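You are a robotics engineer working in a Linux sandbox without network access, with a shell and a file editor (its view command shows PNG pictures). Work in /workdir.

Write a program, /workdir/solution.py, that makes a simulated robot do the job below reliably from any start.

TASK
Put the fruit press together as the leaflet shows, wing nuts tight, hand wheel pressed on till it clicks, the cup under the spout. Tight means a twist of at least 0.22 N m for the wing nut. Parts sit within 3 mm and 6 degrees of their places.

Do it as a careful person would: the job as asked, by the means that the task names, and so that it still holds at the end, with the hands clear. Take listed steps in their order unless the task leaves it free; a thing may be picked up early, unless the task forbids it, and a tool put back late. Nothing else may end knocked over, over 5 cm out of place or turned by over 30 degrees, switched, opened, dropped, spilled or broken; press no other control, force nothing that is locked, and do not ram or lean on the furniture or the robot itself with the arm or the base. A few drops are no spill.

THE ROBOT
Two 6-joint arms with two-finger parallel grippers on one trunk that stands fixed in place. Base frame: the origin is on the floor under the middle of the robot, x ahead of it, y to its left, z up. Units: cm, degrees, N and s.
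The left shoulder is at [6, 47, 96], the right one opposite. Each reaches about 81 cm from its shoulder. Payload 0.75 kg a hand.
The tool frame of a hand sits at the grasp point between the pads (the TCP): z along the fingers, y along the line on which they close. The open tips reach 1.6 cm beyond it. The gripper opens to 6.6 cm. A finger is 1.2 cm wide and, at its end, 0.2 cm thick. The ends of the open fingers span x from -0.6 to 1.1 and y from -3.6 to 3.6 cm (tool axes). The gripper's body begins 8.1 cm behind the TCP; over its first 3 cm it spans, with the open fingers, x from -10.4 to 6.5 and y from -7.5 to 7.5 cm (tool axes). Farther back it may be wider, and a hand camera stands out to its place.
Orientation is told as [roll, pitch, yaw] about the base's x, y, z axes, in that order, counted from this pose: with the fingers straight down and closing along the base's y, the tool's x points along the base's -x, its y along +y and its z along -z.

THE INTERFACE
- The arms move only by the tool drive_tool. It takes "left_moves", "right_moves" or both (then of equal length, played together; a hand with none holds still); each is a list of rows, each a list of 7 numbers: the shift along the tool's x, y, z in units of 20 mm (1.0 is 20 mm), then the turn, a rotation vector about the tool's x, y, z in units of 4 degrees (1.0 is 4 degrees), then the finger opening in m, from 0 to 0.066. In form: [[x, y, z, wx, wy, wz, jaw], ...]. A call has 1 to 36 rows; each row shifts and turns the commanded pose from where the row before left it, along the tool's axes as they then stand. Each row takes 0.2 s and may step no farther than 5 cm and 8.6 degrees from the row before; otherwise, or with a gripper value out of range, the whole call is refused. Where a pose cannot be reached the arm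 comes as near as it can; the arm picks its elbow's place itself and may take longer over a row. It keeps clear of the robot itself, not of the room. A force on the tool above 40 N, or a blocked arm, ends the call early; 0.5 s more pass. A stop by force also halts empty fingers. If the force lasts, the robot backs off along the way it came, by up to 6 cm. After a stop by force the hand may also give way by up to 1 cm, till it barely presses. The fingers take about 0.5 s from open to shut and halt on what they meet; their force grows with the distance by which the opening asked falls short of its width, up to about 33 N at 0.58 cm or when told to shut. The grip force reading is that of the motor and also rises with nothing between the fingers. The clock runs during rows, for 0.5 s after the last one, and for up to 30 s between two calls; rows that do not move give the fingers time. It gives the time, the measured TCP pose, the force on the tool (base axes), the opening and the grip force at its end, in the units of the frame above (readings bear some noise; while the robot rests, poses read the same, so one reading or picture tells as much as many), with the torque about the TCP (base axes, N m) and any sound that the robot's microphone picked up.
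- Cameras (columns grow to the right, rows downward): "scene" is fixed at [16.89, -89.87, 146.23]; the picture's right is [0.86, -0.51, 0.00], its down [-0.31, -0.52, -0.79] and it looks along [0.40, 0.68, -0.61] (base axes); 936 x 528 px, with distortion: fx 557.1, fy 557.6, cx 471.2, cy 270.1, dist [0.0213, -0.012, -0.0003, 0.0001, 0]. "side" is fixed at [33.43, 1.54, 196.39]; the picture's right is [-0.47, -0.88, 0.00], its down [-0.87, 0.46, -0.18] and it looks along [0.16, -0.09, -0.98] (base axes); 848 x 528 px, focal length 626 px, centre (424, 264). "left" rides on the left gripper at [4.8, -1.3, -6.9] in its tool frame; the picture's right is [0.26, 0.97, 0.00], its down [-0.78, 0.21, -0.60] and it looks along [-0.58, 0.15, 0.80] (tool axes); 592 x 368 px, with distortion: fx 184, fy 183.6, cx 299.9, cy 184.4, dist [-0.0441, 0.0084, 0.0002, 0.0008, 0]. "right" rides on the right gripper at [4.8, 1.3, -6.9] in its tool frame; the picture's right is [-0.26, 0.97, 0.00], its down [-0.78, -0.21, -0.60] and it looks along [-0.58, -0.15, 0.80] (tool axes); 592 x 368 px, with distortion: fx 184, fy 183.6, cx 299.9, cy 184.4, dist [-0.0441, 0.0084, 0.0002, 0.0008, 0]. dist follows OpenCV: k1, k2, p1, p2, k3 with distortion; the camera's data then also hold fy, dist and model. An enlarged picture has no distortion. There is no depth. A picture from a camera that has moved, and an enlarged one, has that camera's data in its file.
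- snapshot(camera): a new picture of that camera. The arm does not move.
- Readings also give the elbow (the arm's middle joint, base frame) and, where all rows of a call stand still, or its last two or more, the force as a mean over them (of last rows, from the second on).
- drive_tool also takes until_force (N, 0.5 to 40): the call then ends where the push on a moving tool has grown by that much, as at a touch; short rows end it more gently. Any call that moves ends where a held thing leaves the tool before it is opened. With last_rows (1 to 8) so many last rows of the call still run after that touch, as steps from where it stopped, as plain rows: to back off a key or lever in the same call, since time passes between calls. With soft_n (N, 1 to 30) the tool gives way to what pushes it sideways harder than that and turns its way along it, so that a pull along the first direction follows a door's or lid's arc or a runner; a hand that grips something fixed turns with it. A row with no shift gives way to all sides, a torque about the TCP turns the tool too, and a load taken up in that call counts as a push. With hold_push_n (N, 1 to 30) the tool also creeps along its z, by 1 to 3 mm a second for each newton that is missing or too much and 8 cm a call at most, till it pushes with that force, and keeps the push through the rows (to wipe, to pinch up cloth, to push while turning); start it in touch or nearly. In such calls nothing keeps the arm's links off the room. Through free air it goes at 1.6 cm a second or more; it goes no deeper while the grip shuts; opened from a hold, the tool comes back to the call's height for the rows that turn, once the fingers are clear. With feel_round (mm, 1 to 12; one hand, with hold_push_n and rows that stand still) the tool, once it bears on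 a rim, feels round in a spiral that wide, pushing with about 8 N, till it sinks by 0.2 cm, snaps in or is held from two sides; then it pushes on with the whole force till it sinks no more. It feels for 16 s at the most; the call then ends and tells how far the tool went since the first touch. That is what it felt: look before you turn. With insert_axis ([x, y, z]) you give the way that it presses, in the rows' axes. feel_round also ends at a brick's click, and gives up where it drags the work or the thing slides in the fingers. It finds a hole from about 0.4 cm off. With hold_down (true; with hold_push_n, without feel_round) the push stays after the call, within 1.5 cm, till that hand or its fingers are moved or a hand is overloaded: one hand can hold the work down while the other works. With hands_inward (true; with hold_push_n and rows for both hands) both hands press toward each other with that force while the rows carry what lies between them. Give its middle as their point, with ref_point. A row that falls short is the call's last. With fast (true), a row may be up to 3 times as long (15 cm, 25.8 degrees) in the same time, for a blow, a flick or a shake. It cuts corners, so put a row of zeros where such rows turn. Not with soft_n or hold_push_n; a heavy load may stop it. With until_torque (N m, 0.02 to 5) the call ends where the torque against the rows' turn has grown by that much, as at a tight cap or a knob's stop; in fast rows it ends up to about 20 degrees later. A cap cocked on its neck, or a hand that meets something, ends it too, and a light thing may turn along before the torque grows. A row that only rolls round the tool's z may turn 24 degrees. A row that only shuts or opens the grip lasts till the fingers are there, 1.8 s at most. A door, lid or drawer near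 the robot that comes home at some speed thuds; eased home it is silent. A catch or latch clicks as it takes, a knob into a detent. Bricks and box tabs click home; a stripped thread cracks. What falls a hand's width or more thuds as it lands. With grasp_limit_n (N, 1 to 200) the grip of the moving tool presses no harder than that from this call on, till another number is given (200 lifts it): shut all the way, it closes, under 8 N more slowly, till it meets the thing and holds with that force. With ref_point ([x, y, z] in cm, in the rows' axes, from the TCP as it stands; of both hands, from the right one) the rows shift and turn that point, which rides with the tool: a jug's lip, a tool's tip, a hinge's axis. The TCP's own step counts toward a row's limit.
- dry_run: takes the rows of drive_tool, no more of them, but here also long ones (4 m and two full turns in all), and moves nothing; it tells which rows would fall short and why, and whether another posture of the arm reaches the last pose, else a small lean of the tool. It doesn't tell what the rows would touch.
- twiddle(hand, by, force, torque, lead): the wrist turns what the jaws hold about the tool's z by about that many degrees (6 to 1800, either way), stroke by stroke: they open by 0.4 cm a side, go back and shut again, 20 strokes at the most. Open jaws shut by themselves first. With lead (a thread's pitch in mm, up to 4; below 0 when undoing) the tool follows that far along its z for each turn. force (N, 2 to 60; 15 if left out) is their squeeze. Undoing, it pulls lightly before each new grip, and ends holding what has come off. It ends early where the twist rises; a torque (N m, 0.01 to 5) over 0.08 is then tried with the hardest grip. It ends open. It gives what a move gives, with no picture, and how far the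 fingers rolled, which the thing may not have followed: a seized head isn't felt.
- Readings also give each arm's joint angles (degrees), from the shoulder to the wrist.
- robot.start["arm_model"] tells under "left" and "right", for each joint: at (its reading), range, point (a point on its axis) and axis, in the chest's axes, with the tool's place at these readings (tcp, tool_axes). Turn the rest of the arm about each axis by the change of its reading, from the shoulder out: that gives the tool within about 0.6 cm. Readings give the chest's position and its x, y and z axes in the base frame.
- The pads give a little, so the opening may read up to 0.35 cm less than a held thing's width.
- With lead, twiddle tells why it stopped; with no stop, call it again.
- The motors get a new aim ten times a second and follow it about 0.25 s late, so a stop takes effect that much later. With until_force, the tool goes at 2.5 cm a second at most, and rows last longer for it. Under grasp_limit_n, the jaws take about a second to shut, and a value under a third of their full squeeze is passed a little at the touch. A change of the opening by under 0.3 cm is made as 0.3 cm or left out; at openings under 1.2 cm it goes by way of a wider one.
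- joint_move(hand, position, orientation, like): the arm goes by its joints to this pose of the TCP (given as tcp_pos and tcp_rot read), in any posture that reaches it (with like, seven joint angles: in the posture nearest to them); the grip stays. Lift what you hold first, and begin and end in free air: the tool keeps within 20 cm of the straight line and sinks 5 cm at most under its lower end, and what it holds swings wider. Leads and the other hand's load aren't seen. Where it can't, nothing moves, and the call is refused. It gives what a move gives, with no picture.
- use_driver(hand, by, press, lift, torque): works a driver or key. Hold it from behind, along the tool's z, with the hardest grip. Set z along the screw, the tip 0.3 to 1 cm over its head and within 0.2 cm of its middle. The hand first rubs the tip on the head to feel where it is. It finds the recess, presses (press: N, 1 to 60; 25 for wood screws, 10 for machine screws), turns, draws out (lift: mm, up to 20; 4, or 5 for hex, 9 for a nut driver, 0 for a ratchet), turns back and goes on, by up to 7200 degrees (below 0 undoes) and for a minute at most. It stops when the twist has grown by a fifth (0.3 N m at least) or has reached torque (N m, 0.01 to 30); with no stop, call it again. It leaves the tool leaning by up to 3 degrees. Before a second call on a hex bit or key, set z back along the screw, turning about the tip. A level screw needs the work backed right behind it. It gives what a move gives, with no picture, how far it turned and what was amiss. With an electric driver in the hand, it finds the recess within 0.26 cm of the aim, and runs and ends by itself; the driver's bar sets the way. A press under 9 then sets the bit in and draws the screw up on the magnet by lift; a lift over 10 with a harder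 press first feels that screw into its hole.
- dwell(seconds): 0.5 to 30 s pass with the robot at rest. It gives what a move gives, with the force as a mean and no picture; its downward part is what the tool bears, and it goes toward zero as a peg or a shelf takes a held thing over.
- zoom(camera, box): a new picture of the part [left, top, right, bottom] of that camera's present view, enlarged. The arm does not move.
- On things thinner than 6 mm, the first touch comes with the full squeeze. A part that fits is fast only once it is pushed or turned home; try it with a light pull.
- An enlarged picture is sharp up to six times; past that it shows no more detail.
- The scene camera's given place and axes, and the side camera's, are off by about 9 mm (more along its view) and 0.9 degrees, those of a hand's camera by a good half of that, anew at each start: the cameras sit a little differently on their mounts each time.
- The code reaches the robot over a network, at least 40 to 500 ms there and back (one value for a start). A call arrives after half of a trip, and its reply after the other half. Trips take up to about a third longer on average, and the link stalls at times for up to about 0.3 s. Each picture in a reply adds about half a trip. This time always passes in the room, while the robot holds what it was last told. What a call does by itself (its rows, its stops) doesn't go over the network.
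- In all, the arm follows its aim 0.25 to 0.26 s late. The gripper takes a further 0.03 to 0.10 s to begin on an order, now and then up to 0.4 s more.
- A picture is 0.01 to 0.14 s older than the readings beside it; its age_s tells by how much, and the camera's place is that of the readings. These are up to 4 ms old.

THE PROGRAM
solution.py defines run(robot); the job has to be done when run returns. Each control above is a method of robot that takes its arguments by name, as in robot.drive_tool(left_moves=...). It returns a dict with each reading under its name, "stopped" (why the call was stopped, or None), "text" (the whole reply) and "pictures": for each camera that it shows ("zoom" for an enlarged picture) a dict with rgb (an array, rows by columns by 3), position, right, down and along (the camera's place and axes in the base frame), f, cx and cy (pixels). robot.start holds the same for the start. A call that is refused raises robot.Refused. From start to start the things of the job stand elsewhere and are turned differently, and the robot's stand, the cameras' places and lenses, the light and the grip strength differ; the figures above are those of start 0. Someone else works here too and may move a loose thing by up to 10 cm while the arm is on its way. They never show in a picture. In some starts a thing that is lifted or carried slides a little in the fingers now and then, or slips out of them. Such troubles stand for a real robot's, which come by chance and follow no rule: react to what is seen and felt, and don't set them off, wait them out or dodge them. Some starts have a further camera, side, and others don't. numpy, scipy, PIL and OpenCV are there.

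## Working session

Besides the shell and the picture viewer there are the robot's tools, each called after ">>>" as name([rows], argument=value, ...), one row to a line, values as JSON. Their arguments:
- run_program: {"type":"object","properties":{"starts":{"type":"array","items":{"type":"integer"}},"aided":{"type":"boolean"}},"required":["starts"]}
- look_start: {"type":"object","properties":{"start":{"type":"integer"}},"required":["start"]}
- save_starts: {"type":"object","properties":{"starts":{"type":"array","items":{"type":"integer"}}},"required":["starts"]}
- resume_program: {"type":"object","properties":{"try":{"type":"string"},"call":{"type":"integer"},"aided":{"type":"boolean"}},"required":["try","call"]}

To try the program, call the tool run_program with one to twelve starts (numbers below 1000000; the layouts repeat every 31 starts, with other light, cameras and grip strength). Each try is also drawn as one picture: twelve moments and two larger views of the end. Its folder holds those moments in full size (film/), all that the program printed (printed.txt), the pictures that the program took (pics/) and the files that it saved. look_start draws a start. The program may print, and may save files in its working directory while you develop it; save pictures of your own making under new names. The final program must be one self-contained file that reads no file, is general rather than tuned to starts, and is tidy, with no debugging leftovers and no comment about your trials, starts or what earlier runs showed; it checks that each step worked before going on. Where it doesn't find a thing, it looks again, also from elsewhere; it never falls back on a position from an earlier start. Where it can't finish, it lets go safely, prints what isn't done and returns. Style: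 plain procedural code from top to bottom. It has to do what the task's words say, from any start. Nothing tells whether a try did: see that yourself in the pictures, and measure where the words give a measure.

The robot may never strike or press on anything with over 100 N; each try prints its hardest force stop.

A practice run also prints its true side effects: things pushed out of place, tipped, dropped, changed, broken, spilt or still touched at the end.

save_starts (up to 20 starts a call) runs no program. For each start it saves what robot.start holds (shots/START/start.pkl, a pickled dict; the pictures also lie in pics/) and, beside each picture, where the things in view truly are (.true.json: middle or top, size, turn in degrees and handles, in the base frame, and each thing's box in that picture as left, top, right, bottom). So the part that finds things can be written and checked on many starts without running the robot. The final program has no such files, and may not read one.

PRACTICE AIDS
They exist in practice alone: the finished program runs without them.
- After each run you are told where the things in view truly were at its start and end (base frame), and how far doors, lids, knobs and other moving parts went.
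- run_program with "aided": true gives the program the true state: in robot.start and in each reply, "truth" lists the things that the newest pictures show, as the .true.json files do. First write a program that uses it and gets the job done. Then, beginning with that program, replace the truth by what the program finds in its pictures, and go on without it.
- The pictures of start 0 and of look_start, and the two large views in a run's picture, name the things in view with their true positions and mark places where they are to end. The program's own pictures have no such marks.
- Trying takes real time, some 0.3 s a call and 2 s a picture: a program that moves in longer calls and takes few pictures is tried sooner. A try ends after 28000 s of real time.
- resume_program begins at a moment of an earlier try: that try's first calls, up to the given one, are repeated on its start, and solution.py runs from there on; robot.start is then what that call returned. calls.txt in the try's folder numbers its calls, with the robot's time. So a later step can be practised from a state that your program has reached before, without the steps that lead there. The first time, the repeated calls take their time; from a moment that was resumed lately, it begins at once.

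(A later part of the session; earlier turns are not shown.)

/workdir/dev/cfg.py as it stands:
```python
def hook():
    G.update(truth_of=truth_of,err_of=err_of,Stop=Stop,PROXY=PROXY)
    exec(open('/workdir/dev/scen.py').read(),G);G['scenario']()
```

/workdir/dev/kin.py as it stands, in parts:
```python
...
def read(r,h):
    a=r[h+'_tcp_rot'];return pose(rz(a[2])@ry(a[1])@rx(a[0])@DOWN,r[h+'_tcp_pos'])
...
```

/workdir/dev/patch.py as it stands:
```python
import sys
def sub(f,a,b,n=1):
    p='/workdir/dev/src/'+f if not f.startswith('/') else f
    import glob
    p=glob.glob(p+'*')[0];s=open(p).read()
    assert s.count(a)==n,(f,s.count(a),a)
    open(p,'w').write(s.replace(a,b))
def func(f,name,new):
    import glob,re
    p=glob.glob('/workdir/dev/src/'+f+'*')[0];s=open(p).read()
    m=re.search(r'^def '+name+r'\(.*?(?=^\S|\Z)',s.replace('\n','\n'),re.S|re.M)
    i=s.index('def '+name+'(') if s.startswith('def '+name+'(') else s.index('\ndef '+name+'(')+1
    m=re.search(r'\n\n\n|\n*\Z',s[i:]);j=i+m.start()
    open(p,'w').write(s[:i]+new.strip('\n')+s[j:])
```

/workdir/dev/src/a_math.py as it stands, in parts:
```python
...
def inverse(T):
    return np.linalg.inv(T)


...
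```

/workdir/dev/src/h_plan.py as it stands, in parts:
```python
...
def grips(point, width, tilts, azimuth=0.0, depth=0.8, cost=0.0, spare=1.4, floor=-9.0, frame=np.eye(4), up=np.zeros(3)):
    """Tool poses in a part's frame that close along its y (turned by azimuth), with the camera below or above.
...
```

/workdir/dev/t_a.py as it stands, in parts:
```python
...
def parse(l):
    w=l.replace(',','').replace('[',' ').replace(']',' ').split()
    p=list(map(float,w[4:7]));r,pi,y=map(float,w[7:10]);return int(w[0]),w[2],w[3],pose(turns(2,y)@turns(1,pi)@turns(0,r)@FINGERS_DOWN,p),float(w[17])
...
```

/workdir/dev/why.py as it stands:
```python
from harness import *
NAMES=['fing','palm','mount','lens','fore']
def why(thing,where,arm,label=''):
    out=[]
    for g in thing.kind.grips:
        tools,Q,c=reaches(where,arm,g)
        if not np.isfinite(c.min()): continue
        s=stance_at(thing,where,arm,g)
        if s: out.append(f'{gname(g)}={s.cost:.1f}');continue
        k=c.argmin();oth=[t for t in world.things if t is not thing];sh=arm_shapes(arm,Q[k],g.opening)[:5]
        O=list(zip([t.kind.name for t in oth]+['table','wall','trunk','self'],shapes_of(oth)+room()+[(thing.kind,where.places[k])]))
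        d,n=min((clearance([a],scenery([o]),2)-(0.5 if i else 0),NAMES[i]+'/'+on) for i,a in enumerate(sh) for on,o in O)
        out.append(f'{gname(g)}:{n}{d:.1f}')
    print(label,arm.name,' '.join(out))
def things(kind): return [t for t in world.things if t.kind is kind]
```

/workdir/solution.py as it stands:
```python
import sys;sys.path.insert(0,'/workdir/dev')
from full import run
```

```bash
cd /workdir/dev; cat t_r2.py; sed -n 1,70p src/h_plan.py; sed -n 295,345p src/h_plan.py
```

```text
from why import *
import time,glob
DEV.log=open('/dev/null','w')
for run,p in (('1012',(54.5,-45.5)),('1014',(30.7,-21.5))):
  restore(glob.glob(f'/workdir/runs/066_start{run}/ck_*')[0])
  kind=WHEEL;t=things(kind)[0]
  for yaw in (0,30,60):
    reseat(t,at(*p,TABLE,yaw)@kind.rests[1],STANDING);t0=time.time()
    source=resting_spot(kind,place(t),daring=0.25)
    takes=[(arm.name,gname(m.grip),round(m.cost,1)) for arm in world.arms for m in choices(t,[spot(source.places,source.path,grips=kind.righting,daring=0.25)],count=12,arms=[arm])]
    print(run,yaw,len(takes))
    m=righting_move(t,kind.seat());print('   ',m.cost,m is not NO_WAY and (gname(m.grip),lean(m.put.spot.places[m.put.index]),m.put.spot.places[m.put.index][:3,3]),time.time()-t0)


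# ---------------------------------------------------------------- choosing grips and ways

PARK = np.array([0.0, -40, 110, 0, 70, 0])
NEUTRAL = np.array([0.0, 0, 90, 0, 0, 0])
REACHES = np.array([1.2, 1.2, 0.9, 0.4, 0.5, 0.2])
PAD_X_OFFSET = 0.38
TIGHT, ROOMY, LEAST_SPARE = 0.12, 1.8, 0.5
NO_WAY = Record(cost=np.inf)


def grips(point, width, tilts, azimuth=0.0, depth=0.8, cost=0.0, spare=1.4, floor=-9.0, frame=np.eye(4), up=np.zeros(3)):
    """Tool poses in a part's frame that close along its y (turned by azimuth), with the camera below or above.
    They may be meant for a part that lies with the direction up on top."""
    found, family = [], Record()
    for tilt in tilts:
        for side in (0, 180):
            R = turns(2, azimuth) @ turns(1, 180 - tilt) @ turns(2, side)
            T = pose(R, point - R @ [PAD_X_OFFSET, 0, depth])
            short = floor - apply(T, [(-0.11, 0, 1.6), (0.85, 0, 1.6)])[:, 2].min()
            T = shifted(T, R[:, 2] * short / R[2, 2]) if short > 0 else T
            found.append(Record(T=frame @ T, width=width, opening=min(width + spare, 6.6), cost=cost + abs(tilt) / 45, up=up, family=family))
    return found


TILTS = (0, 12, 24, 33, 42, 50, 58, 66, 74, 82, 90)
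ROUND = [at(yaw=a) for a in range(0, 360, 12)]
HALVES = [at(), at(yaw=180)]
STRAINER.alike, STRAINER.grips = ROUND, grips([0, 0, 2.25], 1.58, TILTS[:9], depth=0.9, spare=2)
HOOP.alike, HOOP.grips = ROUND, grips([0, 5.68, 0.7], 1.84, range(-56, 57, 8), depth=1.05, floor=0.35)
WHEEL.alike = [at(yaw=a) for a in range(0, 360, 90)]
WHEEL.grips = [g for a in range(0, 90, 10) for g in grips([0, 0, 1.9], 2.6, TILTS[:8], a, 1.0, spare=2)]
CUP.alike = ROUND
CUP.grips = grips([0, 0, 2.2], 5.2, TILTS[2:9], depth=0.9) + grips([0, 2.55, 3.3], 0.3, range(-66, 67, 6), depth=1.0, cost=7, spare=1.6)
SLEEVE.alike = ROUND + [at(z=SLEEVE_LENGTH) @ pose(turns(0, 180)) @ T for T in ROUND]
SLEEVE.grips = (grips([0, 0, 4.8], 2.0, TILTS, depth=0.7, spare=2) +
                [g for a in (0, 4, 8) for g in grips([0, 0, 5.6], 2.0, range(30, 58, 3), a, 1.25, 4)] +
                grips([0, -1.8, 1.0], 2.0, range(0, 49, 8), 90, 1.0, 3, 2, floor=0.3, frame=inverse(SLEEVE.rests[1])))
YOKE.alike = HALVES
YOKE.grips = [g for a in range(0, 180, 15) for g in grips([0, 0, 7.8], 1.26, TILTS[4:], a, 0.7, spare=2.4) +
              grips([0, 0, 10.0], 0.94, TILTS[-2:], a, 0.9, 2, 2.4)]
STAVE.alike = HALVES + [at(z=STAVE_LENGTH) @ pose(turns(0, 180)) @ T for T in HALVES]
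STAVE.grips = (grips([0, 0, 7.8], 1.0, TILTS, depth=0.6) + grips([-0.8, 0, 8.3], 1.0, TILTS[1:], depth=1.0, cost=1) +
               grips([0, 0, 8.0], 2.8, TILTS, 90, 0.9, 0.5, 1.2) + grips([0, 0, 8.5], 2.8, TILTS[2:], 90, 1.2, 1.2, 1.2) +
               grips([-1.05, 0, 8.4], 1.0, TILTS[3:], depth=1.2, cost=2.5) +
               [g for skew in (-18, 18) for g in grips([0, 0, 8.2], 2.88, TILTS[6:], 90 + skew, 1.0, 7, 1.2)] +
               grips([0, -3.4, 0.5], 2.8, range(0, 49, 8), 90, 1.3, 3, floor=0.25, frame=inverse(STAVE.rests[1])))
STRAINER.righting = grips([0, 0.1, 3.7], 0.2, range(-30, 31, 15), spare=2, frame=SIDEWAYS)
WHEEL.righting = [g for a in (35, 45, 55) for g in grips([0, 0, 2.5], 2.6, TILTS[5:8], a, 1.0, spare=2, frame=inverse(WHEEL.rests[1]))]
CUP.righting = [g for rest in CUP.rests[:2] for g in grips([0, 0, 2.2], 5.2, TILTS[2:9], depth=0.9, frame=inverse(rest))]
YOKE.righting = YOKE.grips
NUT.alike = HALVES
LEANS = (0, 10, -10, 20, -20, 28, -28, 35, -35, 40, -40, 45, -45, 50, -50)
NUT.square_grips = (grips([0, -0.55, 0.84], 3.6, LEANS, 90, 0, 0, 1.2, 0.25, inverse(FLAT), Y) +
                    grips([0, -0.2, 0.66], 3.6, LEANS, 90, 0, 0, 1.2, 0.25, inverse(PRONE), PRONE[2, :3]) +
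                    [g for side in (1, -1) for g in grips([0, -0.55, 0.84], 3.6, LEANS, 90, 0, 0, 1, 0.78, inverse(FLAT @ at(yaw=8 * side)),
                                                          (FLAT @ at(yaw=20 * side))[2, :3])])
NUT.grips = NUT.square_grips + [g for skew, x, y in ((10, 0, -0.55), (20, 0, -0.55), (30, -0.4, -0.15), (40, -0.4, -0.15)) for side in (1, -1)
                                for g in grips([x * side, y, 0.84], 3.6, LEANS, 90 + skew * side, 0, 1 + skew / 9, 1.4, 0.25, inverse(FLAT), Y)]
NUT.grips += grips([0, 0.35, 0.84], 1.3, LEANS, 0, 0, 4, 1.8, 0.25, inverse(FLAT), Y)


def spot(places, path, costs=0.0, **traits):
    """Where a part stands or is to stand: poses that will do, the shifts that lead out of there and any swings made there."""
    places = np.array(places)
    usual = dict(homes=places, rim=0.0, deep_enough=None, anchor=world.base, arms=world.arms, grips=None, company=[], daring=0.0, finish=None, swings=[])
    where = Record(places=places, path=np.array(path, float), costs=costs + np.zeros(len(places)), known={}, **{**usual, **traits})
    where.origin = place(where.anchor)
    return where
        if move is not NO_WAY:
            break
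    return move


def overturned(kind, T):
    return bool(kind.righting) and lean(T) > 60


def tipping_spot(kind, stop, most, grips=None):
    """A spot at which a part stands on its edge, leaning as little as may be and by no more than that."""
    yaw, tip, spin = [g.ravel() for g in np.meshgrid(range(0, 360, 20), np.linspace(0, most, 13), range(0, 360, 15))]
    tipped, place_on_table = dropped(kind, turns(2, yaw) @ turns(0, tip) @ turns(2, spin)), stop.homes[0][:3, 3]
    brink = max(place(world.base)[0, 3] - 8 - place_on_table[0], 0)
    return spot(shifted(tipped, place_on_table + Z * 0.3), [Z * 1.5, Z * 3], (tip / 18) ** 2 + brink, grips=grips, daring=0.5, finish=tip_over)


def righting_move(thing, target):
    """A move that lets an overturned part go tipped so far toward upright that it falls onto its foot."""
    source, best = resting_spot(thing.kind, place(thing), daring=0.25), NO_WAY
    source.grips = thing.kind.righting
    takes = list({move.grip: None for arm in world.arms for move in choices(thing, [source], count=50, arms=[arm])})
    for stop in islice(free_places(thing, [choices(thing, [target], count=5)]), 20) if takes else []:
        best = min(best, best_move(thing, [tipping_spot(thing.kind, stop, 72, takes), source], best.cost), key=lambda move: move.cost)
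    return best


def shoving_move(thing, point, shift):
    """The move by which the shut fingertips push the thing through the shift, in line with the point: from behind, or from within a ring."""
    T, ray = place(thing), point - np.outer(np.arange(-7, 14, 0.1), unit(shift))
    close = distance(thing.kind, apply(inverse(T), ray)) < 0.8
    *within, behind = ray[:-1][close[:-1] & ~close[1:]]
    tips = [behind] + [tip - beyond * unit(shift) + Z * up for tip in within for beyond in (0.4, 0.9, 1.4) for up in (0.2, 0.5)]
    pokes = [g for tip in tips for a in range(0, 360, 6) for g in grips(tip, 0, TILTS, a, 1.5, spare=0, floor=TABLE + 0.3, frame=inverse(T))]
    return best_move(thing, [spot([T], np.outer([0.5, 1], shift + 0.7 * unit(shift)), grips=pokes, daring=0.2)])


def nudging_move(thing):
    """A move in which the fingertips push the thing along the table, to where there is more room to grasp it."""
    T, best = place(thing), NO_WAY
    others = scenery(shapes_of([t for t in world.things if t is not thing]))
    point = apply(T, thing.kind.middle) * [1, 1, 0] + Z * (TABLE + 0.5)
    for shift in np.array(ring(4.5, 0, 16)) if T[2, 3] < TABLE + 4 else []:
        rooms = [clearance([(thing.kind, shifted(T, shift * share))], others, 6) for share in (0.3, 0.6, 1)]
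        later = min(best_move(thing, [resting_spot(thing.kind, shifted(T, shift))]).cost, 20) - rooms[-1] if min(rooms) > 0.3 else np.inf
        move = shoving_move(thing, point, shift) if later < best.cost else NO_WAY
        if move.cost + later < best.cost:
            best, move.cost = move, move.cost + later
    return best
```

```bash
cd /workdir/dev; cat src/m_job.py; cat build.py
```

```text
# ---------------------------------------------------------------- the job

SETBACKS = 10


def check_table():
    """Loose things that the fixed cameras no longer show in their places count as lost."""
    views = [take_view(camera) for camera in fixed_cameras()]
    for thing in list(world.things):
        if not thing.seated and thing.kind not in (BASE, LEAFLET):
            fits = [found.quality for found in (measure(thing, view) for view in views) if found and found.count > 60]
            if fits and max(fits) < 0.35:
                with suppress(Setback):
                    inspect(thing, SHIFTING)


def loose(kind):
    return [thing for thing in world.things if thing.kind is kind and not thing.seated]


def tidy_up(kind):
    """Empty the hands and bring the knowledge of the table up to date."""
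    for arm in world.arms:
        if arm.held:
            put_aside(arm)
    check_table()
    for thing in list(world.lost):
        if thing.T[:3, 3].any() or thing.kind is kind and not loose(kind):
            if locate(thing):
                world.lost.remove(thing)
            else:
                reseat(thing, np.eye(4), STANDING)
    if not loose(kind):
        raise Missing(f'no {kind.name} was found')


def middle_of(thing):
    return apply(place(thing), thing.kind.middle)


def arrivals(kind, target):
    return [thing for thing in loose(kind) if norm(middle_of(thing) - apply(target.homes[0], kind.middle)) < 2.5]


def choose_move(kind, seat_for, rescuing):
    """The next move toward seating a part of that kind, and whether it ends in the seat."""
    target = seat_for()
    things = arrivals(kind, target) or loose(kind)
    move = rescuing_move(kind) if rescuing else NO_WAY
    move = righting_move(things[0], target) if move is NO_WAY and overturned(kind, place(things[0])) else move
    move = next_move(things, target) if move is NO_WAY else move
    move = clearing_move(things, seat_for) if move is NO_WAY else move
    for daring in (0.25, 0.5, 0.75):
        move = next_move(things, target, daring) if move is NO_WAY else move
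    for thing in things:
        move = nudging_move(thing) if move is NO_WAY else move
    if move is NO_WAY:
        if not arrivals(kind, target):
            lose(things[0])
        raise Setback(f'no arm can bring the {kind.name} to its place')
    return move, move.put.spot is target


def sits_well(thing, target):
    """Whether the thing is seen at home in its seat. A first look that speaks against it is checked from close by."""
    kind, expected = thing.kind, place(thing)
    for closely in (False, True):
        inspect(thing, 2.5 * SETTLING, closely)
        home = place(target.anchor) @ inverse(target.origin) @ target.homes[0]
        off, tilt = middle_of(thing) - apply(home, kind.middle), abs(wrap(lean(place(thing)), 180))
        if norm(off[:2]) < {CUP: 0.2, STAVE: 0.55}.get(kind, 0.35) and abs(off[2]) < (0.6 if kind is STRAINER else 0.3) and tilt < (8 if kind is STAVE else 5):
            return True
        if not closely:
            reseat(thing, expected, SETTLING)
    return False


def stand_up(stave, target):
    """Push the top of a leaning stave over its foot, so that it drops into the pocket."""
    for _ in range(2):
        home = place(target.anchor) @ inverse(target.origin) @ target.homes[0]
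        top = max(apply(place(stave), [Z * 0.9, Z * (STAVE_LENGTH - 0.9)]), key=lambda point: point[2])
        shift = (home[:3, 3] - top) * [1, 1, 0]
        move = shoving_move(stave, top, shift) if norm(shift) > 0.5 else NO_WAY
        if move is NO_WAY:
            break
        shove(move)
        reseat(stave, nearest_alike(STAVE, home, place(stave)), SETTLING)
        if sits_well(stave, target):
            return True
    return False


def install(kind, *which):
    """Bring a part of that kind to its seat and see that it sits there."""
    setbacks, world.failures = 0, []
    for _ in range(3 * SETBACKS):
        move = None
        try:
            target = kind.seat(*which)
            for thing in arrivals(kind, target):
                if not thing.hand:
                    thing.seated = sits_well(thing, target) or kind is STAVE and stand_up(thing, target)
                    if thing.seated:
                        return thing
                    print(f'trying again: the {kind.name} sits askew')
            tidy_up(kind)
            move, last = choose_move(kind, lambda: kind.seat(*which), setbacks < SETBACKS / 2)
            if not move.grip.width:
                shove(move)
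                lose(move.thing)
                continue
            carry(move, last)
            if not last and move.thing in world.things:
                inspect(move.thing, 2.5 * SETTLING)
        except Setback as setback:
            print(f'trying again: {setback}')
            world.failures += [move] if move and not isinstance(setback, Surprise) else []
            setbacks += 3 if isinstance(setback, Missing) else 1
            if setbacks > SETBACKS:
                break
    raise Setback(f'the {kind.name} could not be put in its place')


def fasten(side):
    nut = None
    for attempt in range(SETBACKS // 2):
        nut = nut if nut and nut.seated else install(NUT, side)
        try:
            return tighten(nut_arm(side), nut, side, 0.1 + 0.05 * attempt)
        except Setback as setback:
            print(f'trying again: {setback}')
    raise Setback('a wing nut could not be tightened')


def fill_pockets():
    for k in pocket_order():
        install(STAVE, k)


STRAINER.seat, STAVE.seat, HOOP.seat, SLEEVE.seat = strainer_seat, pocket_seat, hoop_seat, sleeve_seat
YOKE.seat, NUT.seat, WHEEL.seat, CUP.seat = yoke_seat, nut_seat, wheel_seat, cup_seat
STEPS = [('the strainer', install, STRAINER), ('the staves', fill_pockets), ('the hoop', install, HOOP),
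         ('the left sleeve', install, SLEEVE, 1), ('the right sleeve', install, SLEEVE, -1), ('the yoke', install, YOKE),
         ('the left wing nut', fasten, 1), ('the right wing nut', fasten, -1), ('the hand wheel', install, WHEEL), ('the cup', install, CUP)]


def withdraw():
    """Put down whatever is still held and take both hands well clear of the press."""
    for arm in world.arms * 4:
        with suppress(Setback):
            if arm.held:
                put_aside(arm)
            park(arm)


def run(robot):
    set_up(robot)
    done = 0
    try:
        survey()
        for _, step, *details in STEPS:
            step(*details)
            done += 1
        print('the press is put together')
    except Setback as setback:
        print(f'giving up: {setback}; not done: ' + ', '.join(step[0] for step in STEPS[done:]))
    if world.things:
        withdraw()
import glob,sys
s=''.join(open(f).read() for f in sorted(glob.glob('/workdir/dev/src/*.py')))
compile(s,'solution.py','exec')
if sys.argv[1:]==['dev']: s="import sys;sys.path.insert(0,'/workdir/dev')\nfrom full import run\n"
open('/workdir/solution.py','w').write(s)
print(len(s.splitlines()),'lines')
```

```bash
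cd /workdir/dev; cat > p43.py <<'E'
from patch import *
sub('h_',"WHEEL.righting = [g for a in (35, 45, 55) for g in grips([0, 0, 2.5], 2.6, TILTS[5:8], a, 1.0, spare=2, frame=inverse(WHEEL.rests[1]))]",
"WHEEL.righting = [g for a in range(0, 90, 15) for g in grips([0, 0, 2.5], 2.6, TILTS[4:8], a, 1.1, spare=2, frame=inverse(WHEEL.rests[1]))]")
E
python p43.py; timeout 500 python t_r2.py
```

```text
1012 0 12
    18.08017233226522 ('138', np.float64(66.0), array([ 56.6 , -45.04,  78.14])) 8.539743661880493
1012 30 12
    18.083761354851625 ('138', np.float64(66.0), array([ 56.6 , -45.04,  78.14])) 6.840009927749634
1012 60 12
    18.07823782799151 ('138', np.float64(66.0), array([ 56.6 , -45.04,  78.14])) 5.069090127944946
1014 0 15
    16.985848436688443 ('138', np.float64(66.0), array([ 63.71, -44.19,  78.14])) 5.881441593170166
1014 30 15
    16.98768838258137 ('138', np.float64(66.0), array([ 63.71, -44.19,  78.14])) 5.995771884918213
1014 60 15
    16.993967092633063 ('138', np.float64(66.0), array([ 63.71, -44.19,  78.14])) 6.676687717437744
```

```bash
cd /workdir/dev; : > cfg.py; python build.py; cd ..; python -m pyflakes solution.py 2>&1 | head; awk '{ if (length($0)>160) print NR": "length($0) }' solution.py; python - <<'E'
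import ast,re,collections
s=open('/workdir/solution.py').read()
t=ast.parse(s)
names=collections.Counter(re.findall(r'[A-Za-z_][A-Za-z_0-9]*',s))
for n in t.body:
    if isinstance(n,(ast.FunctionDef,ast.ClassDef)) and names[n.name]<2: print('unused def',n.name)
    if isinstance(n,ast.Assign):
        for x in ast.walk(n.targets[0]):
            if isinstance(x,ast.Name) and names[x.id]<2: print('unused',x.id)
    if isinstance(n,(ast.Import,ast.ImportFrom)):
        for a in n.names:
            k=a.asname or a.name
            if names[k]<2: print('unused import',k)
E
grep -n "open(\|pickle\|truth" solution.py | head; cp solution.py dev/solution_070.py; cp -r dev/src dev/src_v14
```

```text
2651 lines
python3.13: No module named pyflakes
unused def run
```

>>> run_program(starts=[1026,1027,1028,1029,1030,1031,1032,1033,1034,1035])

```text
start 1026: the program ran to its end; ended at 2041 s after 1185 calls; force stops 0; side effects: none; picture: runs/070_start1026/film.png
truly, at the start (base frame, cm): oak stave middle [41.4, 33.9, 79.3], turned -92.0 degrees; oak stave middle [41.2, 28.7, 79.3], turned -92.0 degrees; oak stave middle [41.0, 23.5, 79.3], turned -92.0 degrees; oak stave middle [40.9, 18.3, 79.3], turned -92.0 degrees; oak stave middle [40.7, 13.1, 79.3], turned -92.0 degrees; oak stave middle [46.0, -24.6, 79.3], turned -90.0 degrees; oak stave middle [46.0, -29.8, 79.3], turned -90.0 degrees; oak stave middle [46.0, -35.0, 79.3], turned -90.0 degrees; oak stave middle [46.0, -40.2, 79.3], turned -90.0 degrees; oak stave middle [46.0, -45.4, 79.3], turned -90.0 degrees; post sleeve middle [66.9, 7.2, 77.0], turned 16.0 degrees; post sleeve middle [58.2, -36.1, 77.0], turned -13.0 degrees; strainer disc middle [36.8, 45.5, 75.5], turned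 5.0 degrees; basket hoop middle [60.3, -23.6, 74.7], turned 107.0 degrees; press yoke middle [57.3, 35.2, 79.3], turned -96.0 degrees; enamel juice cup middle [40.5, 4.9, 75.9], turned -95.0 degrees
truly, at the end (base frame, cm): oak stave middle [55.3, -6.7, 84.1], turned -107.0 degrees; oak stave middle [44.7, -6.7, 84.1], turned -72.0 degrees; oak stave middle [44.7, -3.2, 84.1], turned -106.0 degrees; oak stave middle [46.7, -9.5, 84.1], turned 144.0 degrees; oak stave middle [50.0, 0.6, 84.1], turned 180.0 degrees; oak stave middle [53.3, -9.5, 84.1], turned -144.0 degrees; oak stave middle [50.0, -10.6, 84.1], turned 180.0 degrees; oak stave middle [46.7, -0.5, 84.1], turned 36.0 degrees; post sleeve middle [49.9, 4.8, 88.8], turned 21.0 degrees; post sleeve middle [50.0, -14.8, 88.8], turned 21.0 degrees; strainer disc middle [50.0, -5.1, 81.1], turned -3.0 degrees; basket hoop middle [50.1, -4.9, 88.2], turned -170.0 degrees; press yoke middle [50.1, -5.0, 94.9], turned -90.0 degrees; enamel juice cup middle [37.8, -5.0, 76.2], turned -54.0 degrees; wing nut middle [50.0, 4.8, 94.3], turned 36.0 degrees; wing nut middle [50.0, -14.8, 94.3], turned 135.0 degrees
a wing nut is tight: 0.52 N m, 9.0 mm down its post
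a wing nut is tight: 0.70 N m, 9.0 mm down its post
the hand wheel has clicked
the press is put together

start 1027: the program ran to its end; ended at 2471 s after 1519 calls; force stops 0; side effects: none; picture: runs/070_start1027/film.png
truly, at the start (base frame, cm): oak stave middle [45.2, 34.0, 79.3], turned -87.0 degrees; oak stave middle [45.5, 28.8, 79.3], turned -87.0 degrees; oak stave middle [45.8, 23.6, 79.3], turned -87.0 degrees; oak stave middle [46.1, 18.4, 79.3], turned -87.0 degrees; oak stave middle [46.4, 13.2, 79.3], turned -87.0 degrees; oak stave middle [45.2, -27.6, 79.3], turned -95.0 degrees; oak stave middle [44.7, -32.8, 79.3], turned -95.0 degrees; oak stave middle [44.3, -38.0, 79.3], turned -95.0 degrees; oak stave middle [43.9, -43.2, 79.3], turned -95.0 degrees; oak stave middle [43.4, -48.4, 79.3], turned -95.0 degrees; post sleeve middle [35.4, -2.8, 77.0], turned -21.0 degrees; post sleeve middle [32.3, -37.7, 77.0], turned 152.0 degrees; strainer disc middle [34.2, 36.6, 75.5], turned 175.0 degrees; basket hoop middle [58.5, -34.3, 74.7], turned -177.0 degrees; press yoke middle [59.3, 13.1, 79.3], turned 106.0 degrees; enamel juice cup middle [40.5, 4.4, 75.9], turned 172.0 degrees
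truly, at the end (base frame, cm): oak stave middle [44.7, -11.7, 84.1], turned -72.0 degrees; oak stave middle [46.7, -14.6, 84.1], turned -36.0 degrees; oak stave middle [46.7, -5.5, 84.1], turned -144.0 degrees; oak stave middle [50.0, -15.6, 84.1], turned 180.0 degrees; oak stave middle [44.6, -8.3, 84.1], turned -108.0 degrees; oak stave middle [53.2, -14.5, 84.1], turned -144.0 degrees; oak stave middle [53.2, -5.5, 84.1], turned -36.0 degrees; oak stave middle [50.0, -4.4, 84.1], turned -179.0 degrees; oak stave middle [55.4, -11.7, 84.1], turned -108.0 degrees; post sleeve middle [50.0, -0.2, 88.8], turned 19.0 degrees; post sleeve middle [50.0, -19.8, 88.8], turned 166.0 degrees; strainer disc middle [50.0, -10.2, 81.1], turned 166.0 degrees; basket hoop middle [49.9, -10.0, 88.2], turned 140.0 degrees; press yoke middle [50.1, -10.0, 94.9], turned 90.0 degrees; enamel juice cup middle [37.8, -9.9, 76.2], turned 133.0 degrees; wing nut middle [50.0, -0.2, 94.3], turned 41.0 degrees
trying again: the strainer slipped out of the fingers
trying again: the stave did not go in
a wing nut is tight: 0.70 N m, 9.4 mm down its post
trying again: the nut is not where it was
a wing nut is tight: 0.58 N m, 9.5 mm down its post
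the hand wheel has clicked
the press is put together

start 1028: the program ran to its end; ended at 2546 s after 1344 calls; force stops 0; side effects: none; picture: runs/070_start1028/film.png
truly, at the start (base frame, cm): oak stave middle [45.2, 34.1, 79.3], turned -92.0 degrees; oak stave middle [45.0, 28.9, 79.3], turned -92.0 degrees; oak stave middle [44.8, 23.7, 79.3], turned -92.0 degrees; oak stave middle [44.6, 18.5, 79.3], turned -92.0 degrees; oak stave middle [44.4, 13.3, 79.3], turned -92.0 degrees; oak stave middle [47.5, -28.3, 79.3], turned -102.0 degrees; oak stave middle [46.4, -33.3, 79.3], turned -102.0 degrees; oak stave middle [45.2, -38.4, 79.3], turned -102.0 degrees; oak stave middle [44.1, -43.5, 79.3], turned -102.0 degrees; oak stave middle [43.0, -48.6, 79.3], turned -102.0 degrees; post sleeve middle [51.9, 44.8, 77.0], turned -63.0 degrees; post sleeve middle [39.6, -19.0, 77.0], turned 147.0 degrees; strainer disc middle [35.8, 46.3, 75.5], turned 104.0 degrees; basket hoop middle [62.9, -42.2, 74.7], turned -84.0 degrees; press yoke middle [60.1, 28.1, 79.3], turned 111.0 degrees; enamel juice cup middle [39.8, 4.8, 75.9], turned -107.0 degrees
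truly, at the end (base frame, cm): oak stave middle [55.3, -6.8, 84.1], turned -108.0 degrees; oak stave middle [46.7, -9.6, 84.1], turned -36.0 degrees; oak stave middle [46.7, -0.5, 84.1], turned -144.0 degrees; oak stave middle [44.7, -3.2, 84.1], turned -108.0 degrees; oak stave middle [44.7, -6.7, 84.1], turned -71.0 degrees; oak stave middle [53.2, -0.5, 84.1], turned -36.0 degrees; oak stave middle [53.3, -9.6, 84.1], turned -144.0 degrees; oak stave middle [50.0, 0.6, 84.1], turned 0.0 degrees; oak stave middle [50.0, -10.7, 84.1], turned 180.0 degrees; oak stave middle [55.3, -3.3, 84.1], turned -72.0 degrees; post sleeve middle [50.0, 4.8, 88.8], turned -134.0 degrees; post sleeve middle [50.0, -14.8, 88.8], turned 139.0 degrees; strainer disc middle [49.9, -4.9, 81.1], turned 93.0 degrees; basket hoop middle [50.0, -5.0, 88.2], turned -114.0 degrees; press yoke middle [50.1, -5.1, 94.9], turned 90.0 degrees; enamel juice cup middle [37.7, -5.0, 76.2], turned -84.0 degrees
trying again: the hoop is not where it was
a wing nut is tight: 0.70 N m, 9.8 mm down its post
a wing nut is tight: 0.70 N m, 9.0 mm down its post
the hand wheel has clicked
the press is put together

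start 1029: the program ran to its end; ended at 2803 s after 1644 calls; force stops 7, the hardest at 47 N; side effects: none; picture: runs/070_start1029/film.png
truly, at the start (base frame, cm): oak stave middle [53.5, 33.1, 79.3], turned -89.0 degrees; oak stave middle [53.6, 27.9, 79.3], turned -89.0 degrees; oak stave middle [53.6, 22.7, 79.3], turned -89.0 degrees; oak stave middle [53.7, 17.5, 79.3], turned -89.0 degrees; oak stave middle [53.7, 12.3, 79.3], turned -89.0 degrees; oak stave middle [57.8, -28.2, 79.3], turned -89.0 degrees; oak stave middle [57.9, -33.4, 79.3], turned -89.0 degrees; oak stave middle [58.0, -38.6, 79.3], turned -89.0 degrees; oak stave middle [58.1, -43.8, 79.3], turned -89.0 degrees; oak stave middle [58.2, -49.0, 79.3], turned -89.0 degrees; post sleeve middle [48.6, -4.4, 77.0], turned -123.0 degrees; post sleeve middle [54.9, -22.1, 77.0], turned -131.0 degrees; strainer disc middle [41.2, 33.0, 75.5], turned -10.0 degrees; basket hoop middle [77.0, -44.4, 74.7], turned 71.0 degrees; press yoke middle [69.9, 17.0, 79.3], turned 71.0 degrees; enamel juice cup middle [47.1, 3.9, 75.9], turned -102.0 degrees
truly, at the end (base frame, cm): oak stave middle [54.7, -8.3, 84.1], turned -108.0 degrees; oak stave middle [56.7, -14.6, 84.1], turned 144.0 degrees; oak stave middle [56.7, -5.5, 84.1], turned -144.0 degrees; oak stave middle [60.0, -15.6, 84.1], turned -179.0 degrees; oak stave middle [54.7, -11.7, 84.1], turned -72.0 degrees; oak stave middle [65.3, -8.3, 84.1], turned -72.0 degrees; oak stave middle [60.0, -4.4, 84.1], turned 179.0 degrees; oak stave middle [63.3, -14.5, 84.1], turned -144.0 degrees; oak stave middle [63.3, -5.4, 84.1], turned -36.0 degrees; oak stave middle [65.3, -11.7, 84.1], turned -108.0 degrees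; post sleeve middle [60.0, -19.8, 88.8], turned -115.0 degrees; post sleeve middle [60.0, -0.2, 88.8], turned -139.0 degrees; strainer disc middle [60.2, -9.9, 81.1], turned -81.0 degrees; basket hoop middle [60.0, -10.1, 88.2], turned 42.0 degrees; press yoke middle [60.0, -10.0, 94.9], turned 90.0 degrees; enamel juice cup middle [47.8, -10.0, 76.2], turned -148.0 degrees
trying again: the yoke did not go in
trying again: the arm met something on its way
trying again: the arm met something on its way
trying again: the arm met something on its way
trying again: the arm met something on its way
trying again: the arm met something on its way
a wing nut is tight: 0.70 N m, 9.0 mm down its post
a wing nut is tight: 0.70 N m, 9.0 mm down its post
the hand wheel has clicked
the press is put together

start 1030: the program ran to its end; ended at 3569 s after 1818 calls; force stops 12, the hardest at 53 N; side effects: none; picture: runs/070_start1030/film.png
truly, at the start (base frame, cm): oak stave middle [59.5, 48.8, 79.3], turned -88.0 degrees; oak stave middle [59.7, 43.6, 79.3], turned -88.0 degrees; oak stave middle [59.9, 38.4, 79.3], turned -88.0 degrees; oak stave middle [60.1, 33.2, 79.3], turned -88.0 degrees; oak stave middle [60.3, 28.0, 79.3], turned -88.0 degrees; oak stave middle [59.2, -15.3, 79.3], turned -87.0 degrees; oak stave middle [59.5, -20.5, 79.3], turned -87.0 degrees; oak stave middle [59.8, -25.7, 79.3], turned -87.0 degrees; oak stave middle [60.2, -30.9, 79.3], turned -87.0 degrees; oak stave middle [60.5, -36.0, 79.3], turned -87.0 degrees; post sleeve middle [44.7, 16.5, 77.0], turned -101.0 degrees; post sleeve middle [62.2, -41.5, 77.0], turned -171.0 degrees; strainer disc middle [49.1, 54.4, 75.5], turned 4.0 degrees; basket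 hoop middle [74.1, -28.8, 74.7], turned -2.0 degrees; press yoke middle [74.6, 27.0, 79.3], turned -113.0 degrees; enamel juice cup middle [50.5, -5.1, 75.9], turned -40.0 degrees
truly, at the end (base frame, cm): oak stave middle [70.3, 6.7, 84.1], turned -73.0 degrees; oak stave middle [68.3, 9.5, 84.1], turned -36.0 degrees; oak stave middle [68.3, 0.5, 84.1], turned -144.0 degrees; oak stave middle [65.0, 10.6, 84.1], turned -1.0 degrees; oak stave middle [70.3, 3.3, 84.1], turned -108.0 degrees; oak stave middle [59.7, 3.3, 84.1], turned -72.0 degrees; oak stave middle [59.7, 6.7, 84.1], turned -108.0 degrees; oak stave middle [61.7, 0.5, 84.1], turned -36.0 degrees; oak stave middle [61.7, 9.5, 84.1], turned -145.0 degrees; oak stave middle [65.0, -0.6, 84.1], turned -180.0 degrees; post sleeve middle [65.1, 14.8, 88.8], turned -87.0 degrees; post sleeve middle [65.0, -4.8, 88.8], turned -113.0 degrees; strainer disc middle [65.1, 4.8, 81.1], turned -22.0 degrees; basket hoop middle [64.9, 5.0, 88.2], turned -38.0 degrees; press yoke middle [65.0, 5.0, 94.9], turned -90.0 degrees; enamel juice cup middle [52.8, 5.0, 76.2], turned 0.0 degrees
trying again: the cup is not where it was
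trying again: the arm met something on its way
trying again: the arm met something on its way
a wing nut is tight: 0.52 N m, 9.1 mm down its post
a wing nut is tight: 0.45 N m, 8.8 mm down its post
the hand wheel has clicked
the press is put together

start 1031: the program ran to its end; ended at 2722 s after 1410 calls; force stops 1, the hardest at 40 N; side effects: none; picture: runs/070_start1031/film.png
truly, at the start (base frame, cm): oak stave middle [47.1, 31.7, 79.3], turned -91.0 degrees; oak stave middle [47.1, 26.5, 79.3], turned -91.0 degrees; oak stave middle [47.0, 21.3, 79.3], turned -91.0 degrees; oak stave middle [46.9, 16.1, 79.3], turned -91.0 degrees; oak stave middle [46.9, 10.9, 79.3], turned -91.0 degrees; oak stave middle [40.7, -28.8, 79.3], turned -63.0 degrees; oak stave middle [43.0, -33.4, 79.3], turned -63.0 degrees; oak stave middle [45.4, -38.1, 79.3], turned -63.0 degrees; oak stave middle [47.8, -42.7, 79.3], turned -63.0 degrees; oak stave middle [50.1, -47.4, 79.3], turned -63.0 degrees; post sleeve middle [38.5, -4.0, 77.0], turned 82.0 degrees; post sleeve middle [33.9, -47.2, 77.0], turned 101.0 degrees; strainer disc middle [36.4, 29.2, 75.5], turned -80.0 degrees; basket hoop middle [70.7, -40.5, 74.7], turned -169.0 degrees; press yoke middle [65.0, 18.5, 79.3], turned 74.0 degrees; enamel juice cup middle [43.2, 41.2, 75.9], turned -13.0 degrees
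truly, at the end (base frame, cm): oak stave middle [51.7, -5.5, 84.1], turned -144.0 degrees; oak stave middle [51.7, -14.6, 84.1], turned -37.0 degrees; oak stave middle [49.7, -11.7, 84.1], turned -72.0 degrees; oak stave middle [49.7, -8.3, 84.1], turned -108.0 degrees; oak stave middle [55.0, -15.7, 84.1], turned -180.0 degrees; oak stave middle [60.3, -11.8, 84.1], turned -108.0 degrees; oak stave middle [60.3, -8.3, 84.1], turned -72.0 degrees; oak stave middle [58.3, -14.5, 84.1], turned 36.0 degrees; oak stave middle [55.0, -4.4, 84.1], turned -180.0 degrees; oak stave middle [58.3, -5.5, 84.1], turned -37.0 degrees; post sleeve middle [55.0, -19.8, 88.8], turned 60.0 degrees; post sleeve middle [55.0, -0.2, 88.8], turned 153.0 degrees; strainer disc middle [55.0, -10.1, 81.1], turned -132.0 degrees; basket hoop middle [55.1, -10.0, 88.2], turned -109.0 degrees; press yoke middle [55.0, -10.1, 94.9], turned 90.0 degrees; enamel juice cup middle [42.7, -10.0, 76.2], turned -68.0 degrees
trying again: the arm met something on its way
a wing nut is tight: 0.44 N m, 9.4 mm down its post
a wing nut is tight: 0.70 N m, 9.2 mm down its post
the hand wheel has clicked
the press is put together

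start 1032: the program ran to its end; ended at 2342 s after 1380 calls; force stops 0; side effects: none; picture: runs/070_start1032/film.png
truly, at the start (base frame, cm): oak stave middle [43.6, 32.1, 79.3], turned -87.0 degrees; oak stave middle [43.9, 26.9, 79.3], turned -87.0 degrees; oak stave middle [44.2, 21.7, 79.3], turned -87.0 degrees; oak stave middle [44.5, 16.6, 79.3], turned -87.0 degrees; oak stave middle [44.8, 11.4, 79.3], turned -87.0 degrees; oak stave middle [45.8, -20.0, 79.3], turned -90.0 degrees; oak stave middle [45.8, -25.2, 79.3], turned -90.0 degrees; oak stave middle [45.8, -30.4, 79.3], turned -90.0 degrees; oak stave middle [45.8, -35.6, 79.3], turned -90.0 degrees; oak stave middle [45.8, -40.8, 79.3], turned -90.0 degrees; post sleeve middle [36.2, 27.3, 77.0], turned -120.0 degrees; post sleeve middle [47.7, -51.1, 77.0], turned -117.0 degrees; strainer disc middle [40.3, 50.6, 75.5], turned -71.0 degrees; basket hoop middle [65.5, -21.5, 74.7], turned -91.0 degrees; press yoke middle [64.3, 13.3, 79.3], turned -83.0 degrees; enamel juice cup middle [46.2, -9.3, 75.9], turned -10.0 degrees
truly, at the end (base frame, cm): oak stave middle [60.3, -1.7, 84.1], turned -108.0 degrees; oak stave middle [55.0, 5.6, 84.1], turned 1.0 degrees; oak stave middle [51.7, -4.6, 84.1], turned -36.0 degrees; oak stave middle [49.7, 1.7, 84.1], turned -108.0 degrees; oak stave middle [49.6, -1.7, 84.1], turned -72.0 degrees; oak stave middle [58.3, -4.5, 84.1], turned -144.0 degrees; oak stave middle [55.0, -5.6, 84.1], turned 0.0 degrees; oak stave middle [51.7, 4.6, 84.1], turned -143.0 degrees; oak stave middle [60.3, 1.7, 84.1], turned -72.0 degrees; post sleeve middle [55.0, 9.8, 88.8], turned -121.0 degrees; post sleeve middle [55.0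, -9.8, 88.8], turned -121.0 degrees; strainer disc middle [55.2, -0.1, 81.1], turned -81.0 degrees; basket hoop middle [55.1, 0.1, 88.2], turned -67.0 degrees; press yoke middle [55.1, 0.0, 94.9], turned -90.0 degrees; enamel juice cup middle [42.8, 0.0, 76.2], turned -55.0 degrees; wing nut middle [55.0, 9.8, 94.3], turned 34.0 degrees
a wing nut is tight: 0.70 N m, 9.3 mm down its post
a wing nut is tight: 0.70 N m, 9.1 mm down its post
the hand wheel has clicked
trying again: the cup sits askew
trying again: the cup sits askew
the press is put together

start 1033: the program ran to its end; ended at 2582 s after 1367 calls; force stops 0; side effects: none; picture: runs/070_start1033/film.png
truly, at the start (base frame, cm): oak stave middle [53.3, 47.2, 79.3], turned -98.0 degrees; oak stave middle [52.5, 42.0, 79.3], turned -98.0 degrees; oak stave middle [51.8, 36.9, 79.3], turned -98.0 degrees; oak stave middle [51.1, 31.7, 79.3], turned -98.0 degrees; oak stave middle [50.4, 26.6, 79.3], turned -98.0 degrees; oak stave middle [51.6, -15.0, 79.3], turned -92.0 degrees; oak stave middle [51.5, -20.2, 79.3], turned -92.0 degrees; oak stave middle [51.3, -25.4, 79.3], turned -92.0 degrees; oak stave middle [51.1, -30.6, 79.3], turned -92.0 degrees; oak stave middle [51.0, -35.8, 79.3], turned -92.0 degrees; post sleeve middle [69.6, 23.3, 77.0], turned -103.0 degrees; post sleeve middle [67.4, 5.6, 77.0], turned -92.0 degrees; strainer disc middle [38.5, 37.5, 75.5], turned 163.0 degrees; basket hoop middle [73.6, -29.5, 74.7], turned 92.0 degrees; press yoke middle [68.2, 42.2, 79.3], turned 93.0 degrees; enamel juice cup middle [34.1, 5.5, 75.9], turned -50.0 degrees
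truly, at the end (base frame, cm): oak stave middle [60.3, 6.7, 84.1], turned -70.0 degrees; oak stave middle [58.2, 9.5, 84.1], turned 144.0 degrees; oak stave middle [58.3, 0.4, 84.1], turned -145.0 degrees; oak stave middle [60.3, 3.2, 84.1], turned -108.0 degrees; oak stave middle [55.0, 10.6, 84.1], turned 0.0 degrees; oak stave middle [49.7, 3.2, 84.1], turned -72.0 degrees; oak stave middle [49.7, 6.7, 84.1], turned -108.0 degrees; oak stave middle [51.7, 0.5, 84.1], turned -36.0 degrees; oak stave middle [51.7, 9.5, 84.1], turned -145.0 degrees; oak stave middle [55.0, -0.6, 84.1], turned 179.0 degrees; post sleeve middle [55.0, -4.8, 88.8], turned -74.0 degrees; post sleeve middle [54.9, 14.8, 88.8], turned -33.0 degrees; strainer disc middle [55.2, 4.9, 81.1], turned 166.0 degrees; basket hoop middle [55.1, 5.0, 88.2], turned 116.0 degrees; press yoke middle [55.1, 4.9, 94.9], turned 90.0 degrees; enamel juice cup middle [42.8, 5.1, 76.2], turned -74.0 degrees
a wing nut is tight: 0.70 N m, 9.0 mm down its post
a wing nut is tight: 0.70 N m, 9.4 mm down its post
the hand wheel has clicked
the press is put together

start 1034: the program ran to its end; ended at 2192 s after 1237 calls; force stops 0; side effects: none; picture: runs/070_start1034/film.png
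truly, at the start (base frame, cm): oak stave middle [40.4, 40.1, 79.3], turned -92.0 degrees; oak stave middle [40.3, 34.9, 79.3], turned -92.0 degrees; oak stave middle [40.1, 29.7, 79.3], turned -92.0 degrees; oak stave middle [40.0, 24.5, 79.3], turned -92.0 degrees; oak stave middle [39.8, 19.3, 79.3], turned -92.0 degrees; oak stave middle [33.6, -18.5, 79.3], turned -88.0 degrees; oak stave middle [33.8, -23.7, 79.3], turned -88.0 degrees; oak stave middle [34.0, -28.9, 79.3], turned -88.0 degrees; oak stave middle [34.1, -34.1, 79.3], turned -88.0 degrees; oak stave middle [34.3, -39.3, 79.3], turned -88.0 degrees; post sleeve middle [51.1, 46.5, 77.0], turned -143.0 degrees; post sleeve middle [51.4, -9.2, 77.0], turned 30.0 degrees; strainer disc middle [32.4, 50.5, 75.5], turned -163.0 degrees; basket hoop middle [49.1, -24.8, 74.7], turned 15.0 degrees; press yoke middle [55.0, 31.0, 79.3], turned 70.0 degrees; enamel juice cup middle [36.5, 8.8, 75.9], turned -168.0 degrees
truly, at the end (base frame, cm): oak stave middle [41.7, 4.6, 84.1], turned -144.0 degrees; oak stave middle [45.0, 5.6, 84.1], turned -180.0 degrees; oak stave middle [50.3, 1.7, 84.1], turned 110.0 degrees; oak stave middle [48.3, 4.5, 84.1], turned -36.0 degrees; oak stave middle [50.3, -1.7, 84.1], turned -109.0 degrees; oak stave middle [48.3, -4.6, 84.1], turned -143.0 degrees; oak stave middle [45.0, -5.6, 84.1], turned -180.0 degrees; oak stave middle [39.7, 1.7, 84.1], turned -108.0 degrees; oak stave middle [41.7, -4.5, 84.1], turned -34.0 degrees; oak stave middle [39.7, -1.8, 84.1], turned -72.0 degrees; post sleeve middle [45.0, 9.8, 88.8], turned 168.0 degrees; post sleeve middle [45.0, -9.8, 88.8], turned -42.0 degrees; strainer disc middle [45.2, -0.1, 81.1], turned 179.0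 degrees; basket hoop middle [45.0, -0.1, 88.2], turned -32.0 degrees; press yoke middle [45.1, -0.1, 94.9], turned 90.0 degrees; enamel juice cup middle [32.7, 0.0, 76.2], turned -152.0 degrees
a wing nut is tight: 0.70 N m, 9.6 mm down its post
a wing nut is tight: 0.70 N m, 9.2 mm down its post
the hand wheel has clicked
the press is put together

start 1035: the program ran to its end; ended at 2650 s after 1477 calls; force stops 0; side effects: none; picture: runs/070_start1035/film.png
truly, at the start (base frame, cm): oak stave middle [39.9, 22.2, 79.3], turned -80.0 degrees; oak stave middle [40.8, 17.1, 79.3], turned -80.0 degrees; oak stave middle [41.7, 12.0, 79.3], turned -80.0 degrees; oak stave middle [42.6, 6.8, 79.3], turned -80.0 degrees; oak stave middle [43.5, 1.7, 79.3], turned -80.0 degrees; oak stave middle [55.0, -29.2, 79.3], turned -104.0 degrees; oak stave middle [53.8, -34.2, 79.3], turned -104.0 degrees; oak stave middle [52.5, -39.3, 79.3], turned -104.0 degrees; oak stave middle [51.2, -44.3, 79.3], turned -104.0 degrees; oak stave middle [49.9, -49.3, 79.3], turned -104.0 degrees; post sleeve middle [67.3, -9.7, 77.0], turned 135.0 degrees; post sleeve middle [47.2, -19.0, 77.0], turned 97.0 degrees; strainer disc middle [43.4, 45.6, 75.5], turned 18.0 degrees; basket hoop middle [73.6, -47.1, 74.7], turned -129.0 degrees; press yoke middle [62.9, 16.7, 79.3], turned 81.0 degrees; enamel juice cup middle [39.3, -25.6, 75.9], turned 74.0 degrees
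truly, at the end (base frame, cm): oak stave middle [49.6, -11.7, 84.1], turned -72.0 degrees; oak stave middle [49.7, -8.3, 84.1], turned -108.0 degrees; oak stave middle [51.7, -14.6, 84.1], turned 144.0 degrees; oak stave middle [58.2, -5.5, 84.1], turned -36.0 degrees; oak stave middle [60.3, -11.8, 84.1], turned -109.0 degrees; oak stave middle [55.0, -4.4, 84.1], turned -180.0 degrees; oak stave middle [51.7, -5.4, 84.1], turned -145.0 degrees; oak stave middle [55.0, -15.6, 84.1], turned 180.0 degrees; oak stave middle [60.3, -8.3, 84.1], turned -72.0 degrees; oak stave middle [58.2, -14.5, 84.1], turned -144.0 degrees; post sleeve middle [55.0, -0.2, 88.8], turned 160.0 degrees; post sleeve middle [55.0, -19.9, 88.8], turned 80.0 degrees; strainer disc middle [55.2, -10.0, 81.1], turned -62.0 degrees; basket hoop middle [55.0, -10.1, 88.2], turned -130.0 degrees; press yoke middle [55.1, -9.9, 94.9], turned 90.0 degrees; enamel juice cup middle [42.8, -10.0, 76.2], turned -142.0 degrees
trying again: the hoop slipped out of the fingers
a wing nut is tight: 0.44 N m, 9.0 mm down its post
a wing nut is tight: 0.70 N m, 9.2 mm down its post
the hand wheel has clicked
the press is put together
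```

```bash
cd /workdir; cmp solution.py dev/solution_070.py && echo same; ls runs/070_start1026 runs/070_start1026/film; tail -5 runs/070_start1026/printed.txt
```

```text
same
runs/070_start1026:
calls.txt
film
film.png
pics
printed.txt
solution.py

runs/070_start1026/film:
00_0s.png
01_62s.png
02_175s.png
03_262s.png
04_396s.png
05_725s.png
06_874s.png
07_1041s.png
08_1221s.png
09_1503s.png
10_1908s.png
11_2041s.png
a wing nut is tight: 0.52 N m, 9.0 mm down its post
a wing nut is tight: 0.70 N m, 9.0 mm down its post
the hand wheel has clicked
the press is put together
```

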